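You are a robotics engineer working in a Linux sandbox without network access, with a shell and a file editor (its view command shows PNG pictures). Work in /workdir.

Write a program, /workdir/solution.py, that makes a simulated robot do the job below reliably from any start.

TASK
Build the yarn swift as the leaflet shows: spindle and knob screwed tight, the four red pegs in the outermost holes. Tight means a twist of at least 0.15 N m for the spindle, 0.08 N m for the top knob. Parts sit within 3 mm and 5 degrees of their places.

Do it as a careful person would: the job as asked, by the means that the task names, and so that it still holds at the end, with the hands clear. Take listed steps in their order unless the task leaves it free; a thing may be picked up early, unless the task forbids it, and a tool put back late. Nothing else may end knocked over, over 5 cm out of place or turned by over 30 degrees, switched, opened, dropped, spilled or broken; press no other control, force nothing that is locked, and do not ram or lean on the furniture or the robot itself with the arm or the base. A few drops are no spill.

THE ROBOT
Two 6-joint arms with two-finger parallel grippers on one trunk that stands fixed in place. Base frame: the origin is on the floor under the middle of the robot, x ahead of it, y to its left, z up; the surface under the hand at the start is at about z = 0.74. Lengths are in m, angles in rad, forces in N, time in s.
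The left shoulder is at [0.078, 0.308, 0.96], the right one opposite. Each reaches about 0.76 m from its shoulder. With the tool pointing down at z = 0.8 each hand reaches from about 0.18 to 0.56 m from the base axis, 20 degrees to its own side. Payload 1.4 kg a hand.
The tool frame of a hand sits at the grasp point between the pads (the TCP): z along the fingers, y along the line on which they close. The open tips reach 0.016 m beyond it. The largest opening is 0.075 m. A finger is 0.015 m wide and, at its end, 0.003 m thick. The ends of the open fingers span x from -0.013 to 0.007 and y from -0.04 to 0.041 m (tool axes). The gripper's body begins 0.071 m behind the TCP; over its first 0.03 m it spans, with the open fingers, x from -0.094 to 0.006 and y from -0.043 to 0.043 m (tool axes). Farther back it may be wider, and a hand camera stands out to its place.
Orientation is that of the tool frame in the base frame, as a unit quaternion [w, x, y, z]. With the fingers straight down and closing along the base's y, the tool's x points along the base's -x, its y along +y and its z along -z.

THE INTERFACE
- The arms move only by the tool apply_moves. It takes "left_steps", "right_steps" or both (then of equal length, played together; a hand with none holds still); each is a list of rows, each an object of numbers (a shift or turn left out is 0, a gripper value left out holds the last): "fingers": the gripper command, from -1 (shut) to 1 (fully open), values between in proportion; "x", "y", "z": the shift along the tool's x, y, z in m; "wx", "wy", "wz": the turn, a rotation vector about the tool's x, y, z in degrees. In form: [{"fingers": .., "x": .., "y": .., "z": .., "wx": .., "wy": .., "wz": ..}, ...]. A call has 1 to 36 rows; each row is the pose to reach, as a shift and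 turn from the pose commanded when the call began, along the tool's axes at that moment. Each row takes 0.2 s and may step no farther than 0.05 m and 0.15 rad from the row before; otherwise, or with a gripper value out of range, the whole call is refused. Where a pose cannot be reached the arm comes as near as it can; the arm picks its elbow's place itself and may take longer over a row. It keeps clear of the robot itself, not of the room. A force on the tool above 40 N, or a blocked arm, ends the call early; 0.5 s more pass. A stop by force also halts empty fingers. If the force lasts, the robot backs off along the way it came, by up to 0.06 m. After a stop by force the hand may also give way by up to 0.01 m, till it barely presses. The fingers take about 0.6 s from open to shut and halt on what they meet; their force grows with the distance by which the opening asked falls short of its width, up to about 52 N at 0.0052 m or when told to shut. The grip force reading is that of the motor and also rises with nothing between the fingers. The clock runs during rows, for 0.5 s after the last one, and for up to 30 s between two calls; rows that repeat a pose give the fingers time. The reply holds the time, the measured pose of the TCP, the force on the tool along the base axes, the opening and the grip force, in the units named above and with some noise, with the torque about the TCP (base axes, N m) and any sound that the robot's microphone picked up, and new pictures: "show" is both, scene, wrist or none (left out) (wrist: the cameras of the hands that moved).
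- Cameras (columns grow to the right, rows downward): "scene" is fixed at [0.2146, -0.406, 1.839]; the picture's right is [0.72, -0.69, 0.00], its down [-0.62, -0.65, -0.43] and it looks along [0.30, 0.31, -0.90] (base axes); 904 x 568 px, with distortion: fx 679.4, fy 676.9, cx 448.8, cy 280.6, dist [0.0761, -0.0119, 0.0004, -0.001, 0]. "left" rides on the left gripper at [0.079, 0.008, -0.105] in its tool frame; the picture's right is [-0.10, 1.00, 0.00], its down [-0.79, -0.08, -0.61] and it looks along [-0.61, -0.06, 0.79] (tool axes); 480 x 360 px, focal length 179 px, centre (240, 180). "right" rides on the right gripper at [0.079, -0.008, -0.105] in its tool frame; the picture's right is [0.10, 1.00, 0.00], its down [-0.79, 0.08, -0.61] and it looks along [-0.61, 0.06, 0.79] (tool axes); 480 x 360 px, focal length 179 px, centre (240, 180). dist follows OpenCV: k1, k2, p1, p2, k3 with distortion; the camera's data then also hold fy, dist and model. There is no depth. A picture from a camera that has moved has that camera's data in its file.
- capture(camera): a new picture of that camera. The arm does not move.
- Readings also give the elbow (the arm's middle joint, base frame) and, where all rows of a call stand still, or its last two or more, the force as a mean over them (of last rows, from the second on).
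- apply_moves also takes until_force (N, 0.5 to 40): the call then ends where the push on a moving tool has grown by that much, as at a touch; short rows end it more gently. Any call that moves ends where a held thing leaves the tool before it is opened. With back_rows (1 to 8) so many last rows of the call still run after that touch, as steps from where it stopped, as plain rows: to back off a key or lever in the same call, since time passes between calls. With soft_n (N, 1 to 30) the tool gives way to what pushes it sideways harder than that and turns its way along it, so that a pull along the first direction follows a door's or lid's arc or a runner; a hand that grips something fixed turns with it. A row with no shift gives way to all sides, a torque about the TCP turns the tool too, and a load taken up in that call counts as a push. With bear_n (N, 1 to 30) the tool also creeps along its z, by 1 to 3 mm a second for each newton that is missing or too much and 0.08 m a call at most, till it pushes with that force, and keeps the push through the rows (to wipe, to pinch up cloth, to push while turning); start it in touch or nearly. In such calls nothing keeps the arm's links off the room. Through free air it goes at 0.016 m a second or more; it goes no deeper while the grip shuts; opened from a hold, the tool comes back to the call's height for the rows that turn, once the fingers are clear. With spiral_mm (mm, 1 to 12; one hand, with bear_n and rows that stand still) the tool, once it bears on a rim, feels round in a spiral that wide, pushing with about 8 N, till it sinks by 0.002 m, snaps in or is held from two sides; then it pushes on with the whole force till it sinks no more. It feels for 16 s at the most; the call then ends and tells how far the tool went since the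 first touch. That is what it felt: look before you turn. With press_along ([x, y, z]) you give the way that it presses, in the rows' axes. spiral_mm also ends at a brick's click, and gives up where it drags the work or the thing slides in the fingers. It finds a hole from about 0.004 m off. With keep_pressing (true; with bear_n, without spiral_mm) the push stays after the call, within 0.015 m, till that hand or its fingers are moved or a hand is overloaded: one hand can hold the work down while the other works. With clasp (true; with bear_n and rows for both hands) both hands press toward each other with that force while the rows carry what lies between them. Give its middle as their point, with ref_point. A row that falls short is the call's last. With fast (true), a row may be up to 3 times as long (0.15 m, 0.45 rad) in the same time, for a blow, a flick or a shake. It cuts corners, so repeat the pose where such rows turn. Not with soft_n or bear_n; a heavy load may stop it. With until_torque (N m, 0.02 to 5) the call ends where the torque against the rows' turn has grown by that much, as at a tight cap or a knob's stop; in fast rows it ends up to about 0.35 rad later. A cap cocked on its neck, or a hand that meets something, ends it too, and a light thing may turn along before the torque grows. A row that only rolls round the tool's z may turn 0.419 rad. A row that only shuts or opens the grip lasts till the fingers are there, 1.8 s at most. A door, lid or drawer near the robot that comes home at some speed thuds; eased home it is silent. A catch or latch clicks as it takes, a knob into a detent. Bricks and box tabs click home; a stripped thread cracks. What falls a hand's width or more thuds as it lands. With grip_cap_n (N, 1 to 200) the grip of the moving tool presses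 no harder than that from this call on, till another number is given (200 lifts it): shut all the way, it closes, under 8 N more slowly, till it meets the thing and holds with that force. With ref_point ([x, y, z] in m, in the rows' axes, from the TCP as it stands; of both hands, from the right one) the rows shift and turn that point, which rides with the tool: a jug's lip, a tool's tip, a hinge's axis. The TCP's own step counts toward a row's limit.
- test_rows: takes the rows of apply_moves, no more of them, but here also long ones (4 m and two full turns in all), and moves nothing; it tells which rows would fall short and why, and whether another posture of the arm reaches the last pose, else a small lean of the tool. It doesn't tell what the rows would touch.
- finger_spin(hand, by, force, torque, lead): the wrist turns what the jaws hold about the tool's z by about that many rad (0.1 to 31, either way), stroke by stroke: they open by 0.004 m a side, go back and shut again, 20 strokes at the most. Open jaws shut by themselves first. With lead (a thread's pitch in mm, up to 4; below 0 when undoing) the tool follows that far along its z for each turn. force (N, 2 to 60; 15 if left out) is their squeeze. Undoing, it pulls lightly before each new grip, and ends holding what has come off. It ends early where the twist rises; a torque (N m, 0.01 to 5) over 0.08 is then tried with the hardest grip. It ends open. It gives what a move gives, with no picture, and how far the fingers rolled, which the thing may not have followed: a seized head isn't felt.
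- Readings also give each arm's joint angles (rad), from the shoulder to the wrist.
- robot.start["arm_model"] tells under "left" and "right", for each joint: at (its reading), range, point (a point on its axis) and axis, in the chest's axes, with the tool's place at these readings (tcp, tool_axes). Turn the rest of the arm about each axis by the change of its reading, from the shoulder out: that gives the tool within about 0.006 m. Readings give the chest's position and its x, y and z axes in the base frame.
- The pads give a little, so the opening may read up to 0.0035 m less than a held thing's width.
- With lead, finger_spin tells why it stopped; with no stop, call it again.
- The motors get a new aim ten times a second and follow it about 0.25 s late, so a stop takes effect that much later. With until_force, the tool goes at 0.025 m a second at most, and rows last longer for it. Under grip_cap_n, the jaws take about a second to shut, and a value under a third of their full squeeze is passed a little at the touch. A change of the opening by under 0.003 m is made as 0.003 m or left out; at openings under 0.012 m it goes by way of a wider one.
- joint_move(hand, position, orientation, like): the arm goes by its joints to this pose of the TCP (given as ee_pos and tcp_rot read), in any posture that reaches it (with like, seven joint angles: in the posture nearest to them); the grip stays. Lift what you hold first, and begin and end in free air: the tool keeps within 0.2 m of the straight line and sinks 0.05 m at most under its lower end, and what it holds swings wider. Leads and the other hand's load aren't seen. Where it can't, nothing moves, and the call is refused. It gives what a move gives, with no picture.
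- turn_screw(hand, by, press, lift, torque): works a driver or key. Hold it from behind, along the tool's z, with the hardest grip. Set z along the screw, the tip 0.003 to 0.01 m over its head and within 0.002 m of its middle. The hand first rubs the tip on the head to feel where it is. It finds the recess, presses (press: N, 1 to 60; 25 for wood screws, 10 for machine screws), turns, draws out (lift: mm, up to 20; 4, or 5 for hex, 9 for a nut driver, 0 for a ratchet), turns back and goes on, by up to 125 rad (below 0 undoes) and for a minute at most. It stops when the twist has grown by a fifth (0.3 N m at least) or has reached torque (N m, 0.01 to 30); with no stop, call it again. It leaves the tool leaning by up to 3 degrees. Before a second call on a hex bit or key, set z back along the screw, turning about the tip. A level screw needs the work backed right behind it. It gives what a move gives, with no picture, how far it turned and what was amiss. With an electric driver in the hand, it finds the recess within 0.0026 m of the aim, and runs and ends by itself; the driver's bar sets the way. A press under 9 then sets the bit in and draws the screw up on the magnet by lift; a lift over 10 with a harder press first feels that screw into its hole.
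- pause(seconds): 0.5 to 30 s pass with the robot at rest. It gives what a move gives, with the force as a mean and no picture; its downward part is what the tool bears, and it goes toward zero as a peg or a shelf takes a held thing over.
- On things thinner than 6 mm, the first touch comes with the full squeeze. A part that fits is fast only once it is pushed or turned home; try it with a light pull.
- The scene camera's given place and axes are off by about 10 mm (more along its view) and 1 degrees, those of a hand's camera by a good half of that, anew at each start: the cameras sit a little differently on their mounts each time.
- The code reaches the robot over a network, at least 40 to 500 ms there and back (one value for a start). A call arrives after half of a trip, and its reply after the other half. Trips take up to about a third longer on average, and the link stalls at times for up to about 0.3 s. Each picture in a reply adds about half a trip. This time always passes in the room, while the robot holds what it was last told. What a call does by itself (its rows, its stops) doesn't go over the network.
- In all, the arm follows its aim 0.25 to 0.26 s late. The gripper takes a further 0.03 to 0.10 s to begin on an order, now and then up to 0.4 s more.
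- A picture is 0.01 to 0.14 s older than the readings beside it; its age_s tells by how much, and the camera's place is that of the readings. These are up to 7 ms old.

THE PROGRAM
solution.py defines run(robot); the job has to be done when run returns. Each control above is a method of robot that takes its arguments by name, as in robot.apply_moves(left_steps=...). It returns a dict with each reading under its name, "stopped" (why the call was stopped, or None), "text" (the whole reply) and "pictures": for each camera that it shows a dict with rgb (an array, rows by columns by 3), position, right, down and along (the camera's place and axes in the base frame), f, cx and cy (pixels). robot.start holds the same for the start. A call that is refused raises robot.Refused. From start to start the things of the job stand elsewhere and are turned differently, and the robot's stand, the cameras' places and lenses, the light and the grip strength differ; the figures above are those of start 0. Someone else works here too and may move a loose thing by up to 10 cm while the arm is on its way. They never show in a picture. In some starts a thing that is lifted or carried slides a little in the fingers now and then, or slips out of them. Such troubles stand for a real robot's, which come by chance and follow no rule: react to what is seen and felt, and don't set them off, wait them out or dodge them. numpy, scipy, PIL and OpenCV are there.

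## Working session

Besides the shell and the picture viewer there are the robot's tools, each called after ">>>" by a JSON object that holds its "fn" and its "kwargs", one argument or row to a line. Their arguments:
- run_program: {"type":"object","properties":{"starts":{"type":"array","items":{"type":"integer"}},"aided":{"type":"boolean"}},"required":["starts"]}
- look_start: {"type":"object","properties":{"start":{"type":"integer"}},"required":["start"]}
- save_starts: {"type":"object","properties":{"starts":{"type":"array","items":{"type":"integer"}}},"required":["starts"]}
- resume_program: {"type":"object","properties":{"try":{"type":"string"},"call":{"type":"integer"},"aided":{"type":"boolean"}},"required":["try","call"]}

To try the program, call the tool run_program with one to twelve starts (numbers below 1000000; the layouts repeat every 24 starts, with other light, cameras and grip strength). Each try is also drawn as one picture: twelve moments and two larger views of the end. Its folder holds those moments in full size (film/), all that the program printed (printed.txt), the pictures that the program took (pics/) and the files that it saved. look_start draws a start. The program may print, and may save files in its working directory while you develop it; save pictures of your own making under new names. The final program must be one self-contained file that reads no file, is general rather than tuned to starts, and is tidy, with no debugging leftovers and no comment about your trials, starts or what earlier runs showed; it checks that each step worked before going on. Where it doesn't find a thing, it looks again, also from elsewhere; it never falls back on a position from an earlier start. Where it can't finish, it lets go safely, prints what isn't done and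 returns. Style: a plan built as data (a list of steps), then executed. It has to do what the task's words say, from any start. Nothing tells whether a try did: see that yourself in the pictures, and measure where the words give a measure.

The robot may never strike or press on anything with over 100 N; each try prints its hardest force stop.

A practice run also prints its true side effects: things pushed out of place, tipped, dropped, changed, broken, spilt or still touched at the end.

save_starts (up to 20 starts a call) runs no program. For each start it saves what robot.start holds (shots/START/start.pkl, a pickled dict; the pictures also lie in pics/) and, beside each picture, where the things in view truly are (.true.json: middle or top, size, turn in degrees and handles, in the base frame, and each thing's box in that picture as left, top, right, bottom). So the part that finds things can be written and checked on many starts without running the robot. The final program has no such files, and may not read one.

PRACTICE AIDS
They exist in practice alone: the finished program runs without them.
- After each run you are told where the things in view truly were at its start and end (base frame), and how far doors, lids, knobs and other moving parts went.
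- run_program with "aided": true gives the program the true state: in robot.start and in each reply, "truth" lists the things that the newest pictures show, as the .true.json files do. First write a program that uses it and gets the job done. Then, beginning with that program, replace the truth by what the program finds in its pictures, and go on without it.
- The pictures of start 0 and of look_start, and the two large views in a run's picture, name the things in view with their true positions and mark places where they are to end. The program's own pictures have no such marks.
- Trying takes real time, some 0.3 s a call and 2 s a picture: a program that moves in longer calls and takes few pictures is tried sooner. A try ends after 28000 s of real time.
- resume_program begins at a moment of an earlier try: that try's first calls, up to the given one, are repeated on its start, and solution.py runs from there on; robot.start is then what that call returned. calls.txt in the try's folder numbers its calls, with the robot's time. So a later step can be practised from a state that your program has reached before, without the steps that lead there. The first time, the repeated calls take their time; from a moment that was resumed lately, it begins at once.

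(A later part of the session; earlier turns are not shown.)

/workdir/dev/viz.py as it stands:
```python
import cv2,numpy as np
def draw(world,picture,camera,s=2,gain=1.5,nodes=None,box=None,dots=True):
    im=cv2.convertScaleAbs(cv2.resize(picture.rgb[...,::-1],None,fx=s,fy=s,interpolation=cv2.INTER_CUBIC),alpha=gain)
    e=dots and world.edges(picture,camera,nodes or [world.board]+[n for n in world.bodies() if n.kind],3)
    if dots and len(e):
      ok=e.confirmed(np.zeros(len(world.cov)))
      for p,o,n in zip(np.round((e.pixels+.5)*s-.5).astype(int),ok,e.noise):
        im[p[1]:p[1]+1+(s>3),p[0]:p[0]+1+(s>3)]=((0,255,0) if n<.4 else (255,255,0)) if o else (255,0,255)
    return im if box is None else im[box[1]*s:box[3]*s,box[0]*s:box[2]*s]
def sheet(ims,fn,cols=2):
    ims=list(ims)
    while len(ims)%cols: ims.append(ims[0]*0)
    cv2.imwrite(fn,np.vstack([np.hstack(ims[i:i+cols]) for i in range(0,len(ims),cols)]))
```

```bash
cd /workdir && cat src/h_steps.py && cat src/d_hands.py
```

```text
# ---------------------------------------------------------------------------------------------
# The steps
# ---------------------------------------------------------------------------------------------

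PITCH, THREAD = 1 * MM, 6 * MM


class Workshop(Handling):
    """The kinds of step that the plan is made of. Each may be begun again after some trouble."""

    def __init__(self, robot):
        super().__init__(robot)
        self.mishaps = Trouble, robot.Refused, np.linalg.LinAlgError
        self.turned = dict.fromkeys(self.parts, 0.0)

    def fit(self, part, base, seat, hover, near=1.5 * MM):
        """Puts a part on its seat."""
        self.joints[part] = Joint(self.parts[part], self.parts[base], seat, hover, near)
        self.bring(self.joints[part])

    def mount(self, part, base, height, hover):
        """Puts an arm on the spindle, lengthwise on the board, where it has most room."""
        node = self.parts[part]
        heading = yaw_of(node.world()) if node.parent is self.parts[base] else np.pi / 2
        self.fit(part, base, flat(z=height, yaw=heading - yaw_of(self.parts[base].world())), hover)

    def peg(self, part):
        """Puts a peg into the free outermost hole that is farthest from the peg block."""
        if part in self.joints:
            self.bring(self.joints[part])
            return
        taken = [(joint.base.name, joint.seat[0, 3]) for joint in self.joints.values()]
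        holes = [hole for hole in product(ARMS, (OUTER_HOLE, -OUTER_HOLE)) if hole not in taken]
        arm, x = max(holes, key=lambda hole: np.linalg.norm(self.parts[hole[0]].world() @ flat(hole[1])[:, 3] - PEG_SEATS[0][:, 3]))
        self.fit(part, arm, flat(x, 0, 4 * MM), 0.0165)

    def jiggle(self, part):
        """Pushes a thin part to and fro with the open fingers till it drops off the shoulder that it hangs on."""
        joint = replace(self.joints[part], near=1.2 * MM)
        grip = joint.part.kind.grip
        hand, holds = longest_stroke(self.hands, grip, joint.goal(), Terrain(self.world, 0.003, [joint.base]))
        for share in (0.5, 0.15, 0.85) * 3:
            hold = joint.goal() @ holds[int(share * len(holds))]
            self.travel(hand, within_reach(hand, raised(hold, 0.025)), grip.opening)
            if self.seated(hand, joint):
                return
            hand.land(hold)
            sweep = (PLAY / 2 + 4 * MM) * np.sin(np.linspace(0, 4 * np.pi, 33)[1:])
            hand.follow(hand.angles(np.array([hold @ flat(y=y) for y in sweep])), 0)
        raise Trouble(f"the {part} does not drop home")

    def screw(self, part, grip, torque, press):
        """Turns a part clockwise, stroke by stroke, till its resistance has grown by torque.

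        Near the end of the thread it goes in small steps and presses down, so that the feet do not turn along.
        """
        joint, world = replace(self.joints[part], near=2.5 * MM), self.world
        node, base = joint.part, joint.base
        hand, holds = longest_stroke(self.hands, grip, node.world(), Terrain(world, 0.003, [node]))
        at = middle = len(holds) // 2
        self.reach(hand, node, holds[middle], grip)
        readings, tight = [], False
        for stroke in range(30):
            hand.land(node.world() @ holds[0], node.world() @ holds[at:0:-2], fast=True)
            self.shut(hand, node, holds[0], grip)
            axis, at = node.world(), 0
            while at < len(holds) - 1 and not tight:
                free = int((THREAD / PITCH * 2 * np.pi - 60 * DEG - self.turned[part]) / STROKE_STEP)
                steps = holds[at + 1:at + 1 + max(free, 1)]
                at += len(steps)
                self.turned[part] += len(steps) * STROKE_STEP
                hand.follow(hand.angles(axis @ steps), hand.bias(axis[:3, 3], -(4 if free > 0 else press) * UP))
                readings.append(hand.wrench[5])
                rises = np.array(readings[-3:]) - min(np.median(readings), 0.1)
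                tight = rises[-1] > torque or rises.min() > 0.8 * torque
                TRACE("%.0f:%.2f" % (self.turned[part] / DEG, hand.wrench[5]))
            node.pose = node.pose @ flat(z=max(THREAD - PITCH * self.turned[part] / (2 * np.pi), 0) - joint.misfit()[2])
            hand.relax()
            hand.grip(grip.opening)
            if tight or stroke % 4 == 3:
                world.loosen(base, spread(1, 1, 0, 0, 0, 6))
                world.loosen(node, spread(0, 0, 1, 0, 0, 0))
                self.sight(hand, node, base)
            if tight:
                back = holds[np.linspace(at, middle, 1 + abs(at - middle)).astype(int)]
                hand.follow(hand.angles(raised(axis @ back, 5 * MM)))
                self.withdraw(hand, node, grip)
                if self.seated(hand, joint):
                    return
                break
        raise Trouble(f"the {part} does not get tight")

    def slide(self, leftmost):
        """Slides the swift toward where the left hand reaches all its holes, with the arms square to the board."""
        x, y, _ = apply(self.world.trunk.world(), (0.41, 0.12, 0))
        self.steer(lambda: flat(np.clip(x, -0.05, 0.015), np.clip(y, -0.05, leftmost), 0, np.pi / 2))

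    def align(self):
        """Turns the arms in line with the feet."""
        self.steer(self.parts["studded foot"].world)

    def steer(self, site):
        """Moves the swift by one of its arms till the lower arm lies over the pose that site gives."""
        world, base, arms = self.world, self.parts["studded foot"], [self.parts[name] for name in ARMS]
        for _ in range(5):
            goal = turned_like(raised(site(), arms[0].pose[2, 3]), arms[0])
            miss = twist(inv(goal) @ arms[0].world())
            TRACE("steer", miss)
            if np.hypot(*miss[:2]) < 0.018 and abs(miss[5]) < 2 * DEG:
                return
            here, there = Room(world), Room(world, [base])
            carry, arm = min(((Carry(Holds(self.hands, arm.kind, arm.world(), here, 0.03),
                                     Holds(self.hands, arm.kind, goal @ inv(arms[0].world()) @ arm.world(), there, 0.03)), arm)
                              for arm in arms), key=lambda way: way[0].strain)
            if np.isinf(carry.strain):
                break
            hand, hold, grip = carry.hand, inv(arm.world()) @ carry.take, arm.kind.grip
            self.reach(hand, arm, hold, grip)
            self.shut(hand, arm, hold, grip)
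            grasp = inv(arms[0].world()) @ arm.world() @ hold
            for _ in range(3):
                moved = hand.pose @ inv(grasp)
                way, turn = (goal - moved)[:3, 3] * [1, 1, 0], yaw_of(inv(moved) @ goal)
                TRACE("drag", way * 1e3, round(turn / DEG, 1))
                if np.linalg.norm(way) > 0.012:
                    pull = hand.bias(hand.pose[:3, 3], 3 * unit(way))
                elif abs(turn) > 0.7 * DEG:
                    pull, goal = 0, frame(-way) @ goal
                else:
                    break
                count = 4 + int(max(np.linalg.norm(way) / 0.008, abs(turn) / 0.04))
                hand.follow(hand.angles(line(moved, goal, eased(count)) @ grasp), pull)
            hand.relax()
            moved = hand.pose @ inv(grasp)
            base.pose = flat(*moved[:2, 3], yaw=yaw_of(base.pose))
            arms[0].pose = arms[0].pose @ flat(yaw=yaw_of(inv(arms[0].world()) @ moved))
            world.loosen(base, spread(3, 3, 0, 0, 0, 5))
            world.loosen(arms[0], spread(0, 0, 0, 0, 0, 5))
            self.withdraw(hand, arm, grip)
            self.sight(hand, arm, base)
        raise Trouble("the arms cannot be brought in line")

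    def inspect(self):
        """Looks the finished swift over from both sides."""
        for hand in self.hands:
            if self.view(hand, self.parts["knob"].world()[:3, 3], 0.33):
                for name in PEGS:
                    self.sight(hand, self.parts[name])

    def leave(self):
        """Sets down what a hand still holds, and takes both hands clear."""
        for hand in self.hands:
            with suppress(*self.mishaps):
                self.clear(hand)
                if hand.held:
                    self.set_down(hand)
        for hand in self.hands:
            with suppress(*self.mishaps):
                self.park(hand)


def step(text, action, **arguments):
    return text, action, arguments


PLAN = [
    step("find the parts", Workshop.survey),
    step("lay the cross foot into the studded foot", Workshop.fit,
         part="cross foot", base="studded foot", seat=flat(yaw=np.pi / 2), hover=0.025),
    step("set the spindle on the stud", Workshop.fit,
         part="spindle", base="studded foot", seat=flat(z=0.02), hover=0.015, near=7.5 * MM),
    step("screw the spindle tight", Workshop.screw, part="spindle", grip=Grip(20, 4, 11), torque=0.23, press=14),
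    step("put the collar on", Workshop.fit, part="collar", base="studded foot", seat=flat(z=0.02), hover=0.084),
    step("put the bearing ring on", Workshop.fit, part="ring", base="studded foot", seat=flat(z=0.06), hover=0.044),
    step("put the lower arm on", Workshop.mount, part="lower arm", base="studded foot", height=0.068, hover=0.036),
    step("lay the upper arm into the lower one", Workshop.fit,
         part="upper arm", base="lower arm", seat=flat(yaw=np.pi / 2), hover=0.036),
    step("slide the swift to where its arms can swing", Workshop.slide, leftmost=0.035),
    step("put the washer on", Workshop.fit, part="washer", base="studded foot", seat=flat(z=0.086), hover=0.018, near=6 * MM),
    step("see that the washer lies flat", Workshop.jiggle, part="washer"),
    step("set the knob on the spindle", Workshop.fit,
         part="knob", base="studded foot", seat=flat(z=0.09), hover=0.014, near=7.5 * MM),
    step("screw the knob tight", Workshop.screw, part="knob", grip=Grip(30, 2.5, 8), torque=0.14, press=10),
    step("slide the swift to where all its holes are in reach", Workshop.slide, leftmost=0.12),
    *[step(f"put {name} into an outermost hole", Workshop.peg, part=name) for name in PEGS],
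    step("turn the arms in line with the feet", Workshop.align),
    step("look the swift over", Workshop.inspect),
]
ATTEMPTS = 6


def carry_out(shop, text, action, arguments):
    """Does one step, again and again if need be; tells whether it is done."""
    trouble = None
    for attempt in range(ATTEMPTS):
        try:
            if trouble:
                shop.recover(trouble, afresh=attempt % 2 == 0)
            action(shop, **arguments)
            return True
        except shop.mishaps as error:
            trouble = error
            print(f"{text}: {trouble}")
    return False


def run(robot):
    shop = Workshop(robot)
    remaining = list(PLAN)
    while remaining and carry_out(shop, *remaining[0]):
        remaining.pop(0)
    shop.leave()
    print("Not done: " + "; ".join(text for text, _, _ in remaining) if remaining else "The yarn swift is built.")

# ---------------------------------------------------------------------------------------------
# Hands
# ---------------------------------------------------------------------------------------------

WIDEST = 0.075
FRICTION = np.array([4, 11, 7, 5, 5, 5]) * 1e-3     # how far each joint trails its command
STIFFNESS = np.array([80, 80, 80, 10, 10, 10])      # N m for each radian by which it trails
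ROW = ("x", "y", "z", "wx", "wy", "wz")


def eased(count):
    """Shares of a way that begins and ends slowly."""
    shares = np.arange(1, count + 1) / count
    return shares * shares * (3 - 2 * shares)


def raised(pose, height):
    return flat(z=height) @ pose


def line(start, end, shares):
    turn = twist(inv(start) @ end)[3:]
    return np.array([frame(start[:3, 3] + share * (end - start)[:3, 3],
                           start[:3, :3] @ cv2.Rodrigues(share * turn)[0]) for share in shares])


class Hand:
    """An arm with its gripper and camera. Poses are true ones, as far as the world estimate knows."""

    def __init__(self, robot, world, side):
        self.robot, self.world, self.side = robot, world, side
        sign = SIDES[side]
        along = unit(np.array([-0.6084, -0.06 * sign, 0.7913]))
        down = unit(np.cross(along, [-0.0977 * sign, 0.9952, 0]))
        mount = frame((0.0795, 0.0075 * sign, -0.105), np.c_[np.cross(down, along), down, along])
        self.stand = world.add(Node("stand", world.trunk, flat(0.011, 0, -0.004)), spread(10, 5, 4, 0.4, 0.4, 0.1))
        self.tool = world.add(Tool(side, self.stand, self.reading(robot.start)), np.r_[Tool.OFFSETS, Tool.WOBBLE])
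        self.camera = world.add(Node("camera", self.tool, mount, CAMERA), spread(6, 6, 6, 0.35, 0.35, 0.35))
        self.fingers = {sign: world.add(Node("finger", self.tool, np.eye(4), FINGERS[sign])) for sign in FINGERS}
        self.aim = self.command = self.tool.angles
        self.friction, self.trim = FRICTION, np.zeros(6)
        self.held = self.source = None     # the part in the fingers, and the tool's pose where it was taken
        self.read(robot.start)

    @property
    def pose(self):
        return self.tool.world()

    def reading(self, reply):
        w, *xyz = reply[f"{self.side}_tcp_rot"]
        return backward(self.side, frame(reply[f"{self.side}_ee_pos"], Rotation.from_quat([*xyz, w]).as_matrix()))

    def read(self, reply):
        self.world.move(self.tool, self.reading(reply))
        self.opening = reply[f"{self.side}_gripper_width"]
        self.wrench = np.r_[reply[f"{self.side}_force"], reply[f"{self.side}_wrist_torque"]]
        self.snapshot = reply["pictures"].get(self.side)
        for sign, node in self.fingers.items():
            node.pose = flat(y=sign * self.opening / 2)

    def angles(self, poses):
        """The joint readings at which the tool truly has these poses."""
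        return backward(self.side, inv(self.stand.world()) @ poses) - self.tool.offsets()

    def pose_at(self, angles):
        return self.stand.world() @ forward(self.side, angles + self.tool.offsets())[0]

    def cloud(self, opening):
        """Points on the hand in the tool's axes, with the fingers this far apart."""
        fingers = [shape.cloud + (0, sign * opening / 2, 0) for sign, shape in FINGERS.items()]
        return np.vstack([*fingers, PALM.cloud, apply(self.camera.pose, CAMERA.cloud)])

    def reaches(self, poses, opening, spare):
        """Which poses leave the joints so much to spare and keep the hand off the robot's trunk."""
        angles = self.angles(poses)
        fine, cloud = slack(angles) > spare, self.cloud(opening)
        for index in np.argwhere(fine & (apply(inv(self.stand.world()), poses[..., :3, 3])[..., 0] < 0.34)):
            x, y, z = apply(forward(self.side, angles[tuple(index)])[0], cloud).T
            fine[tuple(index)] = not ((x < 0.17) & (z < 0.87) | (np.hypot(x - 0.06, abs(y) - 0.3) < 0.09) & (z < 1.03)).any()
        return fine

    def bias(self, point, force, torque=(0, 0, 0)):
        """How far the joints must be told beyond where they are to exert a wrench at a point."""
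        screws = adjoint(self.stand.world()) @ self.tool.screws
        return np.r_[force, np.cross(point, force) + torque] @ screws / STIFFNESS

    def send(self, commands, opening=None, **options):
        """Plays joint commands as rows, with as many rows between them as the step limits ask for."""
        path = [self.command]
        for command in commands:
            step = twist(inv(forward(self.side, path[-1])[0]) @ forward(self.side, command)[0])
            count = 1 + int(max(np.linalg.norm(step[:3]) / 0.045, np.linalg.norm(step[3:]) / (0.28 if options.get("fast") else 0.14)))
            path += list(np.linspace(path[-1], command, count + 1)[1:])
        path = np.clip(path[1:], LOWEST - [0, 0, 0.08, 0, 0, 0], HIGHEST - 0.003)
        grip = {} if opening is None else {"fingers": float(np.clip(2 * opening / WIDEST - 1, -1, 1))}
        for chunk in np.array_split(path, 1 + (len(path) - 1) // 36):
            origin = inv(forward(self.side, self.command)[0])
            steps = [twist(origin @ forward(self.side, angles)[0]) / np.repeat([1, DEG], 3) for angles in chunk]
            rows = [dict(zip(ROW, step.tolist()), **grip) for step in steps]
            reply = self.robot.apply_moves(**{f"{self.side}_steps": rows}, **options)
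            self.command = chunk[-1]
            self.read(reply)
            if reply["stopped"] or "out of reach" in reply["text"]:
                self.anchor()
                if self.held and "left the tool" in reply["text"]:
                    part, self.held = self.held, None
                    raise Lost(part)
                raise Trouble(f"the {self.side} arm was stopped: {reply['stopped'] or 'out of reach'}")

    def anchor(self):
        """Sets the command to where the arm is, after a stop has left it unknown."""
        self.aim = self.command = np.clip(self.tool.angles, LOWEST + 0.01, HIGHEST - 0.01)
        pose = forward(self.side, self.command)[0]
        orientation = np.roll(Rotation.from_matrix(pose[:3, :3]).as_quat(), 1).tolist()
        with suppress(self.robot.Refused):
            self.read(self.robot.joint_move(hand=self.side, position=pose[:3, 3].tolist(), orientation=orientation))

    def follow(self, path, bias=None, **options):
        """Goes through joint angles, leading each joint by its friction in the way that it has to go.

        A bias presses on something. Without one the way is free, and what is left over improves the lead.
        """
        if slack(path[-1]) < -0.01:
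            raise Trouble(f"the {self.side} arm does not reach far enough")
        at, commands = self.tool.angles, []
        load = self.bias(self.held.world()[:3, 3], self.held.kind.weight * UP) if self.held else 0
        for angles in path:
            way = np.tanh((angles - at) / 0.001)
            commands.append(angles + self.friction * way + self.trim + load + (0 if bias is None else bias))
            at = angles - np.clip(angles - at, -0.001, 0.001)
        self.aim = path[-1]
        self.send(commands + commands[-1:], **options)
        if bias is None:
            miss = np.clip(self.aim - self.tool.angles, -0.01, 0.01)
            self.trim = np.clip(self.trim + 0.5 * miss, -0.02, 0.02)
            self.friction = np.clip(self.friction + 0.3 * miss * way, FRICTION / 2, FRICTION * 2)

    def glide(self, pose, speed=0.1, **options):
        """Goes straight to a pose."""
        way = twist(inv(self.pose) @ pose)
        count = 2 + int(max(np.linalg.norm(way[:3]) / speed, np.linalg.norm(way[3:]) / (5 * speed)) / 0.2)
        self.follow(self.angles(line(self.pose, pose, eased(count))), **options)

    def land(self, pose, before=(), **options):
        """Comes down on a pose from just above it, where the joints' friction is best known."""
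        path = [raised(way, 8 * MM) for way in before] + [raised(pose, height * MM) for height in (6, 8, 8, 6, 3.5, 1.2, 0)]
        self.follow(self.angles(np.array(path)), **options)

    def relax(self):
        """Stops pressing on what the hand touches."""
        self.follow([self.tool.angles], 0)

    def grip(self, opening, **options):
        self.send([self.command] * 2, opening, **options)

    def picture(self):
        data, self.snapshot = self.snapshot, None
        return Picture(data or self.robot.capture(camera=self.side)["pictures"][self.side])
```

```bash
cd /workdir && cat src/e_planning.py && cat src/f_bench.py
```

```text
# ---------------------------------------------------------------------------------------------
# Planning
# ---------------------------------------------------------------------------------------------

LEANS = np.arange(0, 41, 5) * DEG
ROLLS = np.array([0, 5, -5, 10, -10, 15, -15]) * DEG
STROKE_STEP = 7 * DEG
SAG = 0.01      # the extra room under a carried part, in case it slides in the fingers


class Terrain:
    """The height of the things on the table, each widened by a margin."""
    CELL, CORNER, SIZE = 0.002, np.array([-0.5, -0.85]), np.array([500, 850])

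    def __init__(self, world, margin, without=()):
        solids = KEEP_OUT.solids + [apply(world.trunk.world(), TRUNK.cloud)]
        solids += [apply(node.world(), solid) for node in world.bodies() for solid in node.shape.solids
                   if node.under(world.board) and not any(map(node.under, without))]
        heights = np.full(self.SIZE, -BOARD_THICKNESS, np.float32)
        for solid in sorted(solids, key=lambda points: points[:, 2].max()):
            cv2.fillConvexPoly(heights, cv2.convexHull(self.cells(solid)[:, ::-1].copy()), float(solid[:, 2].max()))
        size = 2 * round(margin / self.CELL) + 1
        self.heights = cv2.dilate(heights, cv2.getStructuringElement(cv2.MORPH_ELLIPSE, (size, size)))

    @classmethod
    def for_travel(cls, world):
        """A wide berth for everything, and for what is not found yet, wherever it may be."""
        terrain = cls(world, 0.012)
        tops = [apply(node.world(), node.shape.cloud)[:, 2].max() for node in world.nodes if node.kind and not node.found()]
        terrain.heights = np.maximum(terrain.heights, max(tops, default=-1) - 0.01)
        return terrain

    def cells(self, points):
        return np.clip(np.round((points[..., :2] - self.CORNER) / self.CELL), 0, self.SIZE - 1).astype(np.int32)

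    def clearance(self, poses, cloud):
        """How high the lowest point of a cloud is over the terrain, for each of its poses."""
        points = cloud @ np.swapaxes(poses[..., :3, :3], -1, -2) + poses[..., None, :3, 3]
        cells = self.cells(points)
        return (points[..., 2] - self.heights[cells[..., 0], cells[..., 1]]).min(-1)


def outward(hand, point):
    """The heading from a hand's shoulder to a point."""
    x, y, _ = point - apply(hand.stand.world(), shoulder(hand.side))
    return np.arctan2(y, x)


def leaning_out(hand, pose):
    """The joint angles for a pose, with the tool leaned outward as far as its reach asks for."""
    heading = rz(outward(hand, pose[:3, 3]))
    angles = hand.angles(np.array([frame(pose[:3, 3], heading @ ry(-lean) @ heading.T @ pose[:3, :3])
                                   for lean in np.arange(0, 45, 1.5) * DEG]))
    return angles[np.argmax(np.minimum(slack(angles), 0.035))]


def within_reach(hand, pose):
    return hand.pose_at(leaning_out(hand, pose))


def way_to(hand, goal):
    """Joint angles that lead a hand and its load up, across and down to a pose, as low as is safe."""
    terrain, start, cloud = Terrain.for_travel(hand.world), hand.pose, hand.cloud(max(hand.opening, 0.06))
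    if hand.held:
        cloud = np.vstack([hand.cloud(hand.opening), apply(inv(start) @ raised(hand.held.world(), -SAG), hand.held.shape.cloud)])
    for height in np.arange(min(start[2, 3], goal[2, 3]), 0.32, 0.012):
        tops = [raised(pose, max(height - pose[2, 3], 0)) for pose in (start, goal)]
        up, over = (leaning_out(hand, pose) for pose in tops)
        across = up + np.outer(eased(3 + int(abs(over - up).max() / 0.075)), over - up)
        if terrain.clearance(np.array([hand.pose_at(angles) for angles in [up, *across]]), cloud).min() > 0.012:
            break
    else:
        raise Trouble(f"the {hand.side} hand has no free way")
    rise, fall = ([leaning_out(hand, pose) for pose in line(a, b, eased(3 + int(abs(b - a)[2, 3] / 0.02)))]
                  if abs(b - a)[2, 3] > MM else [] for a, b in ((start, tops[0]), (tops[1], goal)))
    return [*rise, *across, *fall]


def vantages(hand, point, distances, turns):
    """Poses from which a hand's camera sees a point in front of the fingers, the easiest first."""
    sights = [np.array([-np.sin(0.35), 0, np.cos(0.35)]) * distance + hand.camera.pose[:3, 3] for distance in distances]
    axes = [pointing(outward(hand, point) + turn * DEG, lean * DEG) for turn in turns for lean in range(-5, 50, 5)]
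    poses = np.array([frame(point - rotation @ sight, rotation) for sight in sights for rotation in axes])
    free = Terrain.for_travel(hand.world).clearance(poses, hand.cloud(WIDEST)) > 0.02
    return poses[free & hand.reaches(poses, WIDEST, 0.06)]


def side_vantage(hand, busy, point):
    """The pose, clear of the busy hand, from which a hand best sees how far a point is from the busy one's camera."""
    aside = rz(outward(busy, point) + SIDES[hand.side] * np.pi / 2)[:, 0]
    border = max((apply(busy.pose, busy.cloud(busy.opening)) @ aside).max(), point @ aside + 0.05) + 0.04
    depth = unit(point - busy.camera.world()[:3, 3])

    def merit(pose):
        ray = point - apply(pose, hand.camera.pose[:3, 3])
        return np.linalg.norm(np.cross(ray, depth)) / (ray @ ray)

    poses = vantages(hand, point, np.arange(0.2, 0.45, 0.04), (0, 20, -20, 40, -40))
    return max((pose for pose in poses if (apply(pose, hand.cloud(WIDEST)) @ aside).min() > border), key=merit, default=None)


def holding(grip, lean, offset=0, roll=0):
    """The tool's pose in the frame of a part that it holds. A roll lasts only till the fingers close."""
    height = grip.tips + 16 * np.cos(lean) + 6 * np.sin(lean)
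    waist = max(grip.waist, grip.tips + 6 * np.sin(lean) + 2)
    pivot = frame(np.array([offset, 0, waist + abs(np.sin(roll)) * grip.opening / MM / 2]) * MM, rx(roll))
    return pivot @ frame(np.array([-np.tan(lean), 0, 1]) * (height - waist) * MM, pointing(0, lean))


def turns(kind):
    """The turns about its own z that leave a part the same."""
    return np.array([flat(yaw=yaw * DEG) for yaw in range(0, 360, 10 if kind.round else 180)])


class Room:
    """Rates tool poses by how freely a hand stands there and at some height over them."""

    def __init__(self, world, without=()):
        self.tight, self.wide = (Terrain(world, margin, without) for margin in (0.003, 0.009))

    def strain(self, hand, poses, opening, rise):
        fine, cloud = hand.reaches(poses, opening, 0.04), hand.cloud(opening)
        near, strain = poses[fine], np.full(fine.shape, np.inf)
        angles = hand.angles(np.stack([near, raised(near, rise)]))
        spare = slack(angles).min(0)
        strain[fine] = (0.25 * angles[0, :, 5] ** 2 + 0.05 / np.maximum(spare, 0.04)
                        + (self.wide.clearance(near, cloud[cloud[:, 2] < -0.05]) < 0.008)
                        + np.where((spare > 0.04) & (self.tight.clearance(near, cloud) > -2.5 * MM), 0, np.inf))
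        return strain


class Holds:
    """For each hand and each way to hold a part at a pose: the easiest tool pose, and how hard that is."""

    def __init__(self, hands, kind, pose, room, rise, rolls=(0,), only=None):
        ways = list(product(LEANS, kind.grip.offsets))
        holds = np.array([[holding(kind.grip, *way, roll) for roll in rolls] for way in ways])
        awkward = np.add.outer([(lean / (40 * DEG)) ** 2 + (offset / 100) ** 2 + 0.15 * (offset < 0) for lean, offset in ways],
                               np.repeat(np.square(rolls) / (7 * DEG) ** 2, len(turns(kind))))
        if only is not None:
            holds, awkward = only[None, None], 0
        poses = (pose @ turns(kind) @ holds[:, :, None]).reshape(len(holds), -1, 4, 4)
        strains = np.array([awkward + room.strain(hand, poses, kind.grip.opening, rise) for hand in hands])
        self.hands, self.strain = hands, strains.min(2)
        self.poses = poses[np.arange(len(holds)), strains.argmin(2)]


class Carry:
    """The easiest way for one hand to take a part at one place and put it at another."""

    def __init__(self, start, goal):
        strains = start.strain + goal.strain
        best = np.unravel_index(strains.argmin(), strains.shape)
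        self.strain, self.hand = strains[best], start.hands[best[0]]
        self.take, self.put = start.poses[best], goal.poses[best]


def free_places(world, part, near):
    """Poses on the board where a part can lie with room around it, the nearest to a point first."""
    grid = product(np.arange(-0.14, 0.15, 0.04), np.arange(-0.33, 0.34, 0.03), [0] if part.kind.round else [0, np.pi / 2])
    poses = np.array([flat(x, y, 0, yaw) for x, y, yaw in sorted(grid, key=lambda place: np.hypot(*(place[:2] - near[:2])))])
    underside = part.shape.cloud * [1, 1, 0]
    free = Terrain(world, 0.022, [part]).clearance(poses, underside) > -MM
    return [pose for pose in poses[free] if (abs(apply(pose, underside)[:, :2]) < (BOARD_X, BOARD_Y)).all()]


def route(hands, part, goal, hover):
    """The carry that takes a part to its goal, or else to a place where it can be gripped anew; and that place."""
    world, kind = hands[0].world, part.kind
    room, holders = Room(world, [part]), [hand for hand in hands if hand.held is part]
    first, hold = (holders, inv(part.pose)) if holders else (hands, None)
    start = Holds(first, kind, part.world(), room, 0.03, (0,) if kind.round else ROLLS, hold)
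    if holders:
        start.strain[:] = 0
    end = Holds(hands, kind, goal, room, hover + 0.015)
    carry, stop = Carry(start, Holds(first, kind, goal, room, hover + 0.015, only=hold)), None
    strain = carry.strain
    for place in free_places(world, part, goal[:3, 3] * 0.6 + part.world()[:3, 3] * 0.4)[:14] if strain > 4 else ():
        there = Carry(start, Holds(first, kind, place, room, 0.03, only=hold))
        onward = Carry(Holds(hands, kind, place, room, 0.03), end)
        if there.strain + onward.strain < strain:
            carry, stop, strain = there, place, there.strain + onward.strain
    if np.isinf(strain):
        raise Trouble(f"no hand can bring the {part.name} to its place")
    return carry, stop


def longest_stroke(hands, grip, pose, terrain):
    """The hand that can turn a round part at pose the farthest, and its clockwise sweep in the part's frame."""
    best = None, []
    for lean, hand in product(LEANS, hands):
        heading = outward(hand, pose[:3, 3]) - yaw_of(pose)
        holds = np.array([flat(yaw=heading + step * STROKE_STEP) for step in range(14, -15, -1)]) @ holding(grip, lean)
        free = hand.reaches(pose @ holds, grip.opening, 0.04) & (terrain.clearance(pose @ holds, hand.cloud(grip.opening)) > 0)
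        for run in np.split(np.arange(len(free)), np.flatnonzero(np.diff(free)) + 1):
            if free[run[0]] and len(run) > len(best[1]) + 1:
                best = hand, holds[run]
    if best[0] is None:
        raise Trouble("no hand has room to turn")
    return best

# ---------------------------------------------------------------------------------------------
# Looking and finding
# ---------------------------------------------------------------------------------------------

PEGS = [f"peg {number}" for number in (1, 2, 3, 4)]
ARMS = ("lower arm", "upper arm")
TWINS = {"studded foot": "cross foot", "cross foot": "studded foot", "lower arm": "upper arm", "upper arm": "lower arm"}
SEATS = {"spindle": HOLDERS["spindle holder"][0], "washer": raised(HOLDERS["washer pin"][0], 9 * MM),
         **dict(zip(PEGS, PEG_SEATS))}
LOOKOUTS = np.array([(0.0, 0.0), (0.06, -0.2), (-0.08, 0.0), (0.09, 0.26), (0.07, -0.36), (-0.1, -0.25),
                     (0.13, -0.08), (-0.1, 0.2), (0.12, 0.08), (-0.06, -0.4)])


@dataclass(frozen=True)
class Joint:
    """Where a part belongs."""
    part: Node
    base: Node
    seat: np.ndarray        # its pose in the base's frame
    hover: float            # the height over the seat at which it is lined up
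    near: float = 1.5 * MM  # the height over the seat under which it counts as on

    def goal(self):
        """The seat, turned about its z as near to the part's present heading as the part's shape allows."""
        return turned_like(self.base.world() @ self.seat, self.part)

    def misfit(self):
        return twist(inv(self.goal()) @ self.part.world())

    def aside(self):
        """How far the part is beside its seat, in the board's axes."""
        return (self.part.world() - self.goal())[:3, 3] * [1, 1, 0]

    def over(self, height, shift=0):
        """The tool's pose that holds the part at some height over the seat."""
        return frame(height * UP + shift) @ self.goal() @ inv(self.part.pose)


def turned_like(goal, part):
    turn = yaw_of(inv(goal) @ part.world())
    return goal @ flat(yaw=turn if part.kind.round else turn - wrap(turn, np.pi))


def look_alikes(pose):
    """The poses of an arm in which some of its holes lie where they do in this one."""
    return [pose @ flat(count * HOLE_PITCH) for count in range(-2, 3)]


class Bench:
    """The two hands and the parts, and the ways to find the parts and to keep them in sight."""

    def __init__(self, robot):
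        self.world = World()
        self.hands = [Hand(robot, self.world, side) for side in ("right", "left")]
        kinds = {name: kind for name, kind in KINDS.items() if name != "peg"} | dict.fromkeys(PEGS, KINDS["peg"])
        self.parts = {name: self.world.add(Node(name, self.world.board, np.eye(4), kind=kind), np.zeros(6))
                      for name, kind in kinds.items()}
        self.joints, self.homes = {}, {}     # where each part belongs, and where it was taken from
        for part in self.parts.values():
            part.known = False

    def calibrate(self, hand, picture):
        """Finds out how the camera sits on the hand, from the fingers that it shows."""
        fingers = list(hand.fingers.values())
        self.world.cov, seen = self.world.adjust(picture, hand.camera, fingers, self.world.cov, (24, 12, 5, 3))
        return seen

    def rest(self, part, pose, shift=4, turn=3):
        """Notes that a part stands on the board, to within so many mm and degrees."""
        self.world.reset(part, self.world.board, pose, spread(shift, shift, 0.03, 0.02, 0.02, turn))
        part.stray = doubt(6, 6, 0, 0, 0, 4)

    def lose(self, part):
        """Notes that a part has to be looked for. If the arms sit on it, they may have swung, too."""
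        if not part.under(self.world.board):
            self.rest(part, self.world.lying(*part.world()[:2, 3], yaw_of(part.world())))
        for node in (part, self.parts["lower arm"]):
            node.known = node.known and not node.under(part)

    def missing(self):
        return [part for part in self.parts.values() if not part.known]

    def in_holder(self, picture, camera, part):
        if part.name not in SEATS:
            return False
        _, seen = self.world.try_at(picture, camera, part, self.world.board, SEATS[part.name], doubt(1.5, 1.5, 0.5, 0.3, 0.3, 0))
        if seen.convincing(part.kind):
            self.world.reset(part, self.world.board, SEATS[part.name], spread(0.7, 0.7, 0.1, 1.5, 1.5, 0))
            part.stray = None
        return part.known

    def on_base(self, picture, camera, part):
        """Looks for a part where it has been brought to: on its seat, or caught on the way there."""
        joint = self.joints.get(part.name)
        if not joint or not joint.base.found():
            return False
        if part.name == "lower arm":
            poses = [joint.seat @ flat(yaw=yaw) for yaw in np.arange(0, 360, 6) * DEG]
        else:
            poses = [raised(joint.seat, height) for height in np.arange(0, joint.hover, 8 * MM)]
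        pose, seen = self.world.best_of(picture, camera, part, joint.base, poses, doubt(1, 1, 3, 1, 1, 3))
        if seen.convincing(part.kind) and seen.count >= 35:
            self.world.reset(part, joint.base, pose, spread(0.5, 0.5, 1, 1, 1, 1))
            part.stray = doubt(1, 1, 3, 1, 1, 8)
        return part.known

    def on_board(self, picture, camera, part):
        """Looks for a part that stands anywhere in a picture."""
        world, kind, found = self.world, part.kind, []
        loaded = any(other.parent is part for other in self.parts.values())
        guesses = world.candidates(picture, camera, part) if kind.material != STEEL else []
        if loaded:
            guesses += [part.pose @ flat(yaw=yaw) for yaw in np.arange(-40, 50, 10) * DEG]
        for guess in guesses:
            cov = doubt(5, 5, 1.5, 0.7, 0.7, 0 if kind.round else 3)
            pose, seen = world.try_at(picture, camera, part, world.board, guess, cov)
            if seen.share > 0.6 and kind.material == PINE:
                pose, seen = world.best_of(picture, camera, part, world.board, look_alikes(pose), cov)
            if seen.convincing(kind) and (kind.round or loaded or self.is_bar(picture, camera, part, pose, seen)):
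                found.append((seen.merit, world.lying(*pose[:2, 3], yaw_of(pose))))
        if found:
            self.rest(part, max(found, key=lambda entry: entry[0])[1])
        return part.known

    def is_bar(self, picture, camera, part, pose, seen):
        """Whether enough of a bar shows, and its middle looks like its own rather than its twin's."""
        kind, world = part.kind, self.world
        if seen.share < 0.75 or seen.marks.share < 0.6 or np.ptp(seen.edges.along) < 0.6 * kind.length * MM:
            return False
        own, other = (world.try_at(picture, camera, part, world.board, pose, doubt(0.3, 0.3, 0.3, 0.1, 0.1, 0.1), shape)[1]
                      for shape in (kind.shape, KINDS[TWINS[part.name]].shape))
        own, other = (sighting[abs(sighting.edges.along) < (kind.width / 2 + 4) * MM] for sighting in (own, other))
        return own.count >= 15 and own.share > other.share + 0.2

    def look(self, hand, *focus):
        """Corrects the estimate with a new picture from a hand."""
        self.picture = hand.picture()
        self.sighting = self.world.observe(self.picture, hand.camera, focus)

    def seen(self, part):
        return self.world.of(self.sighting, part)

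    def other(self, hand):
        return self.hands[1 - self.hands.index(hand)]

    def park(self, hand):
        pose = frame((0.26, 0.46 * SIDES[hand.side], 0.97), pointing(0.6 * SIDES[hand.side], 0.1))
        angles = backward(hand.side, pose)
        if abs(angles - hand.tool.angles).max() > 0.05:
            hand.follow(way_to(hand, hand.pose_at(angles)))

    def travel(self, hand, pose, opening=None):
        """Takes a hand over everything to a pose, with the other hand out of its way."""
        self.park(self.other(hand))
        hand.follow(way_to(hand, pose), opening=opening, show="wrist")

    def view(self, hand, point, distance=0.3, turn=0):
        """Moves a hand so that its camera sees a point well; returns False where it cannot."""
        poses = vantages(hand, point, distance + np.array([0, 0.04, 0.08]), (turn, 0, 35, -35))
        if len(poses):
            self.travel(hand, poses[0], None if hand.held else WIDEST)
        return len(poses) > 0

    def regard(self, part):
        """Brings the camera that gets the nearest to a part over it; returns its hand."""
        point = part.world()[:3, 3]
        for hand in self.hands[::1 if apply(inv(self.world.trunk.world()), point)[1] < 0 else -1]:
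            if self.view(hand, point, 0.2):
                return hand
        raise Trouble(f"no camera gets a view of the {part.name}")

    def search(self, hand):
        """Looks for all the parts that are not known in a new picture."""
        self.look(hand)
        for part in self.missing():
            if any(where(self.picture, hand.camera, part) for where in (self.in_holder, self.on_base, self.on_board)):
                TRACE("found", part.name, part.parent.name, part.world()[:3, 3] * 1e3)
                self.world.cov, _ = self.world.adjust(self.picture, hand.camera, [part], self.world.cov, (3,))

    def survey(self):
        """Finds out how the cameras sit and where the board is, and then finds all the parts."""
        for hand in self.hands:
            picture = hand.picture()
            self.calibrate(hand, picture)
            if hand is self.hands[0]:
                self.world.register(picture, hand.camera)
        for hand in self.hands:
            sign = SIDES[hand.side]
            self.view(hand, np.array([0, 0.29 * sign, 0]), 0.33)
            self.world.register(hand.picture(), hand.camera)
            self.search(hand)
            for spot, turn in (((0.06, 0.2 * sign, 0), 35), ((-0.04, 0.04 * sign, 0), -35)):
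                if self.view(hand, np.array(spot), 0.26, turn * sign):
                    self.search(hand)
        self.find()

    def find(self, near=None):
        """Looks over the board from one place after another till all the parts are known."""
        spots = LOOKOUTS if near is None else [near, *sorted(LOOKOUTS, key=lambda spot: np.hypot(*(spot - near)))]
        for turn, spot in product((0, 50, -50), spots):
            if not self.missing():
                return
            hand = self.hands[int(apply(inv(self.world.trunk.world()), np.r_[spot, 0])[1] > 0)]
            if self.view(hand, np.r_[spot, 0], 0.26, turn):
                self.search(hand)
        if self.missing():
            raise Trouble("not found: " + ", ".join(part.name for part in self.missing()))
```

```bash
cd /workdir && cat dev/harness.py && grep -n "" runs/043_start63/trace.txt | sed -n '/@373/,$p' | cut -c1-400 | head -80; ls runs/043_start63
```

```text
import pickle,time,sys,os,cv2
import numpy as np
import swift
from viz import draw
np.set_printoptions(precision=2,suppress=True,linewidth=200)
class Logged:
    """robot wrapper that records each call"""
    def __init__(s,robot,n0=0):
        s.robot=robot;s.start=robot.start;s.Refused=robot.Refused;s.log=[];s.n=n0;s.last=robot.start;s.things=[]
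        s.note(robot.start)
    def note(s,r):
        if r.get('truth'): s.things=r['truth']
    def __getattr__(s,name):
        if name.startswith('__'): raise AttributeError(name)
        f=getattr(s.robot,name)
        def call(**kw):
            r=f(**kw);s.n+=1;s.log.append((s.n,name,kw,{k:v for k,v in r.items() if k!='pictures'}));s.note(r)
            if name!='capture':
                s.last=r
                ex=[l for l in r['text'].split('\n') if l and not (':' in l and l.split(':')[0] in r)]
                if ex or r['stopped']: print(f'   [{s.n}]',(r['stopped'] or '').split(': ',1)[-1].replace('; the commanded pose is now the measured one',''),*ex)
            return r
        return call
    def save(s): pickle.dump(s.log,open('log.pkl','wb'))
SHAPES={**{k:v.shape for k,v in swift.KINDS.items()},**{k:v[1] for k,v in swift.HOLDERS.items()},'board':swift.BOARD,'table':swift.TABLE_TOP,'palm':swift.PALM,'cam':swift.CAMERA,'f1':swift.FINGERS[1],'f-1':swift.FINGERS[-1]}
class P(pickle.Pickler):
    def persistent_id(s,o):
        if isinstance(o,Logged): return ('robot','')
        if isinstance(o,type) and o.__name__=='Refused': return ('none','')
        if isinstance(o,swift.Sighting): return ('none','')
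        if isinstance(o,swift.Shape): return ('shape',next(k for k,v in SHAPES.items() if v is o))
        if isinstance(o,swift.Kind): return ('kind',next(k for k,v in swift.KINDS.items() if v is o))
        if isinstance(o,swift.Picture): return ('pic',dict(rgb=cv2.imencode('.png',o.rgb.astype(np.uint8))[1].tobytes(),f=o.focal,cx=o.centre[0]+.5,cy=o.centre[1]+.5))
def dump(o,fn):
    with open(fn,'wb') as f: P(f).dump(o)
def load(fn,robot=None):
    class U(pickle.Unpickler):
        def persistent_load(s,p):
            k,v=p
            if k=='none': return None
            if k=='pic': return swift.Picture(dict(v,rgb=cv2.imdecode(np.frombuffer(v['rgb'],np.uint8),1)))
            return robot if k=='robot' else SHAPES[v] if k=='shape' else swift.KINDS[v]
    return U(open(fn,'rb')).load()
def snap(b,extra=None):
    r=b.hands[0].robot;os.makedirs('snap',exist_ok=True);dump((b,extra),f'snap/{r.n}.pkl');return r.n
def resume(robot,run,n):
    r=Logged(robot,n);b,extra=load(f'/workdir/runs/{run}/snap/{n}.pkl',r);return r,b,extra
def miss(W,k):
    T=ROBOT[0].__dict__.get('seen',{});S=swift
    L=T.get('skein peg' if k.name.startswith('peg') else NAMES.get(k.name,k.name))
    if 'work board' not in T or not L: return ''
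    t=T['work board'][0];B=S.flat(*t['centre'][:2],.748,(t['yaw']+90)*S.DEG);c=S.apply(k.world(),(k.shape.cloud.min(0)+k.shape.cloud.max(0))/2)
    e,t=min(((c-S.apply(S.inv(B),t['centre']),t['tilt']) for t in L),key=lambda v:np.linalg.norm(v[0]))
    return f' err{(e*1e3).round().astype(int).tolist()}t{t}/{S.tilt_of(k.world())/S.DEG:.0f}'
def watch(verbose=False):
    """save the state before each observation, for offline replay"""
    orig=swift.World.observe;os.makedirs('obs',exist_ok=True)
    def observe(W,pic,cam,focus=()):
        n=ROBOT[0].n;dump((W,pic,cam,focus),f'obs/{n:04d}.pkl')
        before=cam.parent.world();seen=orig(W,pic,cam,focus)
        if verbose: print(f'   look[{n}] {seen.share:.2f}',*[f'{k.name} {W.of(seen,k).count} {W.of(seen,k).share:.2f}'+(miss(W,k) if isinstance(k.parent,swift.Tool) else '') for k in focus if k.kind])
        return seen
    swift.World.observe=observe
ROBOT=[None];swift.Node.steady=False;swift.Node.play=None
NAMES={'collar':'wooden collar','ring':'bearing ring','washer':'brass washer','knob':'top knob'}
def errors(b,names=None):
    """estimate minus truth, board frame, mm"""
    import swift as S
    r=b.hands[0].robot;T=getattr(r,'seen',{})
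    if 'work board' not in T: return ''
    t=T['work board'][0];B=S.flat(*t['centre'][:2],.748,(t['yaw']+90)*S.DEG);out=[]
    for k,p in b.parts.items():
        if not p.known or names and k not in names: continue
        c=(p.shape.cloud.min(0)+p.shape.cloud.max(0))/2;c=S.apply(p.world(),c)
        L=T.get('skein peg' if k.startswith('peg') else NAMES.get(k,k))
        if L:
            e=min((c-S.apply(S.inv(B),t['centre']) for t in L),key=np.linalg.norm)*1e3;out.append(f'{k[:5]} {e.round().astype(int).tolist()}')
    return ' '.join(out)
def _note(s,r):
    if r.get('truth'):
        tr=r['truth'];tr=tr['things'] if isinstance(tr,dict) else tr
        s.things=tr;d={}
        for t in tr: d.setdefault(t['name'],[]).append(t)
        s.__dict__.setdefault('seen',{}).update(d)
Logged.note=_note
def truth_of(b,name):
    L=b.hands[0].robot.__dict__.get('seen',{}).get('skein peg' if name.startswith('peg') else NAMES.get(name,name),[])
    return [([round(c*1e3) for c in t['centre']],t['yaw'],t['tilt']) for t in L if not name.startswith('peg') or t['centre'][2]>.8 or t['tilt']>3]
def drive(robot,run=None,n=None,stop=None,first=None,verbose=False,fix=None,attempts=None):
    """runs the plan with snapshots and logs; all detail goes to trace.txt, a digest is printed"""
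    import traceback,io
    out=sys.stdout;log=open('trace.txt','w',buffering=1);sys.stdout=log
    def say(*a): print(*a);print(*a,file=out)
    if run: robot,b,(k,trouble)=resume(robot,run,n)
    else: robot=Logged(robot);b=swift.Workshop(robot);k=0;trouble=None
    if first is not None: k=first
    b.__dict__.setdefault('homes',{});b.mishaps=(swift.Trouble,robot.Refused)
    ROBOT[0]=robot;watch(verbose);t0=time.time();digest=[]
    if fix: fix(b)
    try:
        while k<len(swift.PLAN) and k!=stop:
            text,action,args=swift.PLAN[k];ok=False
            for attempt in range(attempts or swift.ATTEMPTS):
                print(f'\n== {k} {text} @{snap(b,(k,trouble))} t={time.time()-t0:.0f}')
                try:
                    if trouble: b.recover(b_trouble(b,trouble),attempt%2==0 and attempt>0)
                    action(b,**args);ok=True;trouble=None;break
                except (swift.Trouble,robot.Refused) as e:
                    trouble=(str(e),getattr(getattr(e,'part',None),'name',None))
                    where=[f.name for f in traceback.extract_tb(e.__traceback__)[1:]]
                    say(f'!! {k} @{robot.n} {e} in {">".join(where)}',truth_of(b,trouble[1] or args.get('part','studded foot')))
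            name=args.get('part','lower arm')
            print('\n   truth',truth_of(b,name),'foot',truth_of(b,'studded foot'),errors(b,[name,'studded foot'] if k else None))
            digest.append(f'{k}@{robot.n}/{time.time()-t0:.0f}s')
            if not ok: say('GAVE UP at',text);break
            k+=1
        snap(b,(k,trouble))
        if k!=stop: b.leave();say('DONE' if k==len(swift.PLAN) else 'LEFT')
    except Exception: say(traceback.format_exc()[-1500:])
    finally: robot.save();say(*digest);sys.stdout=out
def b_trouble(b,t): return swift.Lost(b.parts[t[1]]) if t[1] else swift.Trouble(t[0])
178:== 15 put peg 2 into an outermost hole @373 t=1019
179:  carry left 0.44 False;   look[375] 0.88 peg 2 60 0.85
180:   look[376] 0.93 peg 2 78 0.82
181:   look[377] 0.93 peg 2 113 0.88
182:   look[380] 0.93 peg 2 72 0.82 err[0, 0, 1]t0/0
183:   look[381] 0.86 upper arm 173 0.75 peg 2 67 0.78 err[0, 0, 1]t1/1
184:!! 15 @383 the right arm was stopped: out of reach in peg>fit>bring>place>plunge>witness>follow>send [([206, 113, 908], -150.0, 1), ([392, -76, 868], -142.0, 0)]
185:
186:== 15 put peg 2 into an outermost hole @383 t=1042
187:  carry left 0.16 False;   look[386] 0.87 upper arm 171 0.78 peg 2 67 0.75 err[0, 0, 0]t0/0
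188:!! 15 @388 the right arm was stopped: out of reach in peg>bring>place>plunge>witness>follow>send [([203, 112, 906], -151.0, 0), ([392, -76, 868], -142.0, 0)]
189:
190:== 15 put peg 2 into an outermost hole @388 t=1056
191:   look[391] 0.94 peg 2 62 0.90 err[-1, 0, 1]t0/0
192:   look[392] 0.94 peg 2 64 0.89 err[-1, 0, 0]t0/0
193:  D;  9.0(-1.3,-0.9);  D;   look[395] 0.95 peg 2 47 0.85 err[0, 0, 1]t0/0
194:  0.6(1.0,-0.1);   look[398] 0.92 peg 2 77 0.86
195:  left [-0.3, 0.2, -1.2, 9.8, 21.3, -0.1] 77 0.86;   look[399] 0.97
196:  found peg 2 board [60.0, 325.0, 0.0];  carry left 0.44 False;   look[400] 0.87 peg 2 56 0.77
197:   look[401] 0.93 peg 2 78 0.85
198:   look[402] 0.93 peg 2 110 0.90
199:   look[404] 0.93 peg 2 58 0.86 err[-1, 0, 1]t0/1
200:   look[405] 0.87 upper arm 172 0.80 peg 2 59 0.64 err[0, 0, 1]t1/2
201:!! 15 @407 the right arm was stopped: out of reach in peg>bring>place>plunge>witness>follow>send [([207, 110, 913], -151.0, 1), ([392, -76, 868], -142.0, 0)]
202:
203:== 15 put peg 2 into an outermost hole @407 t=1101
204:  carry left 0.16 False;   look[410] 0.86 upper arm 174 0.76 peg 2 60 0.67 err[0, 0, 1]t1/0
205:!! 15 @412 the right arm was stopped: out of reach in peg>bring>place>plunge>witness>follow>send [([205, 112, 905], -152.0, 1), ([392, -76, 868], -142.0, 0)]
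206:
207:   truth [([205, 112, 905], -152.0, 1), ([392, -76, 868], -142.0, 0)] foot [([394, 113, 764], -94.0, 0)] studd [0, -1, -1] peg 2 [0, 0, 1]
208:GAVE UP at put peg 2 into an outermost hole
209:   look[415] 0.93 peg 2 55 0.76 err[-1, 0, 1]t1/1
210:   look[416] 0.94 peg 2 56 0.75 err[0, 0, 1]t1/1
211:  D;  9.2(0.2,0.0);  D;   look[419] 0.91 peg 2 39 0.72 err[-1, 0, 1]t1/1
212:  0.9(-0.1,0.3);   look[422] 0.92 peg 2 84 0.88
213:  left [-0.8, 0.8, -1.7, -0.6, 8.1, 0.0] 84 0.88;LEFT
214:0@19/81s 1@33/108s 2@47/132s 3@133/335s 4@163/395s 5@181/425s 6@201/464s 7@222/520s 8@230/539s 9@243/568s 10@245/573s 11@262/619s 12@345/950s 13@353/969s 14@373/1019s 15@412/1114s
calls.txt
film
film.png
log.pkl
obs
pics
printed.txt
snap
solution.py
trace.txt
```

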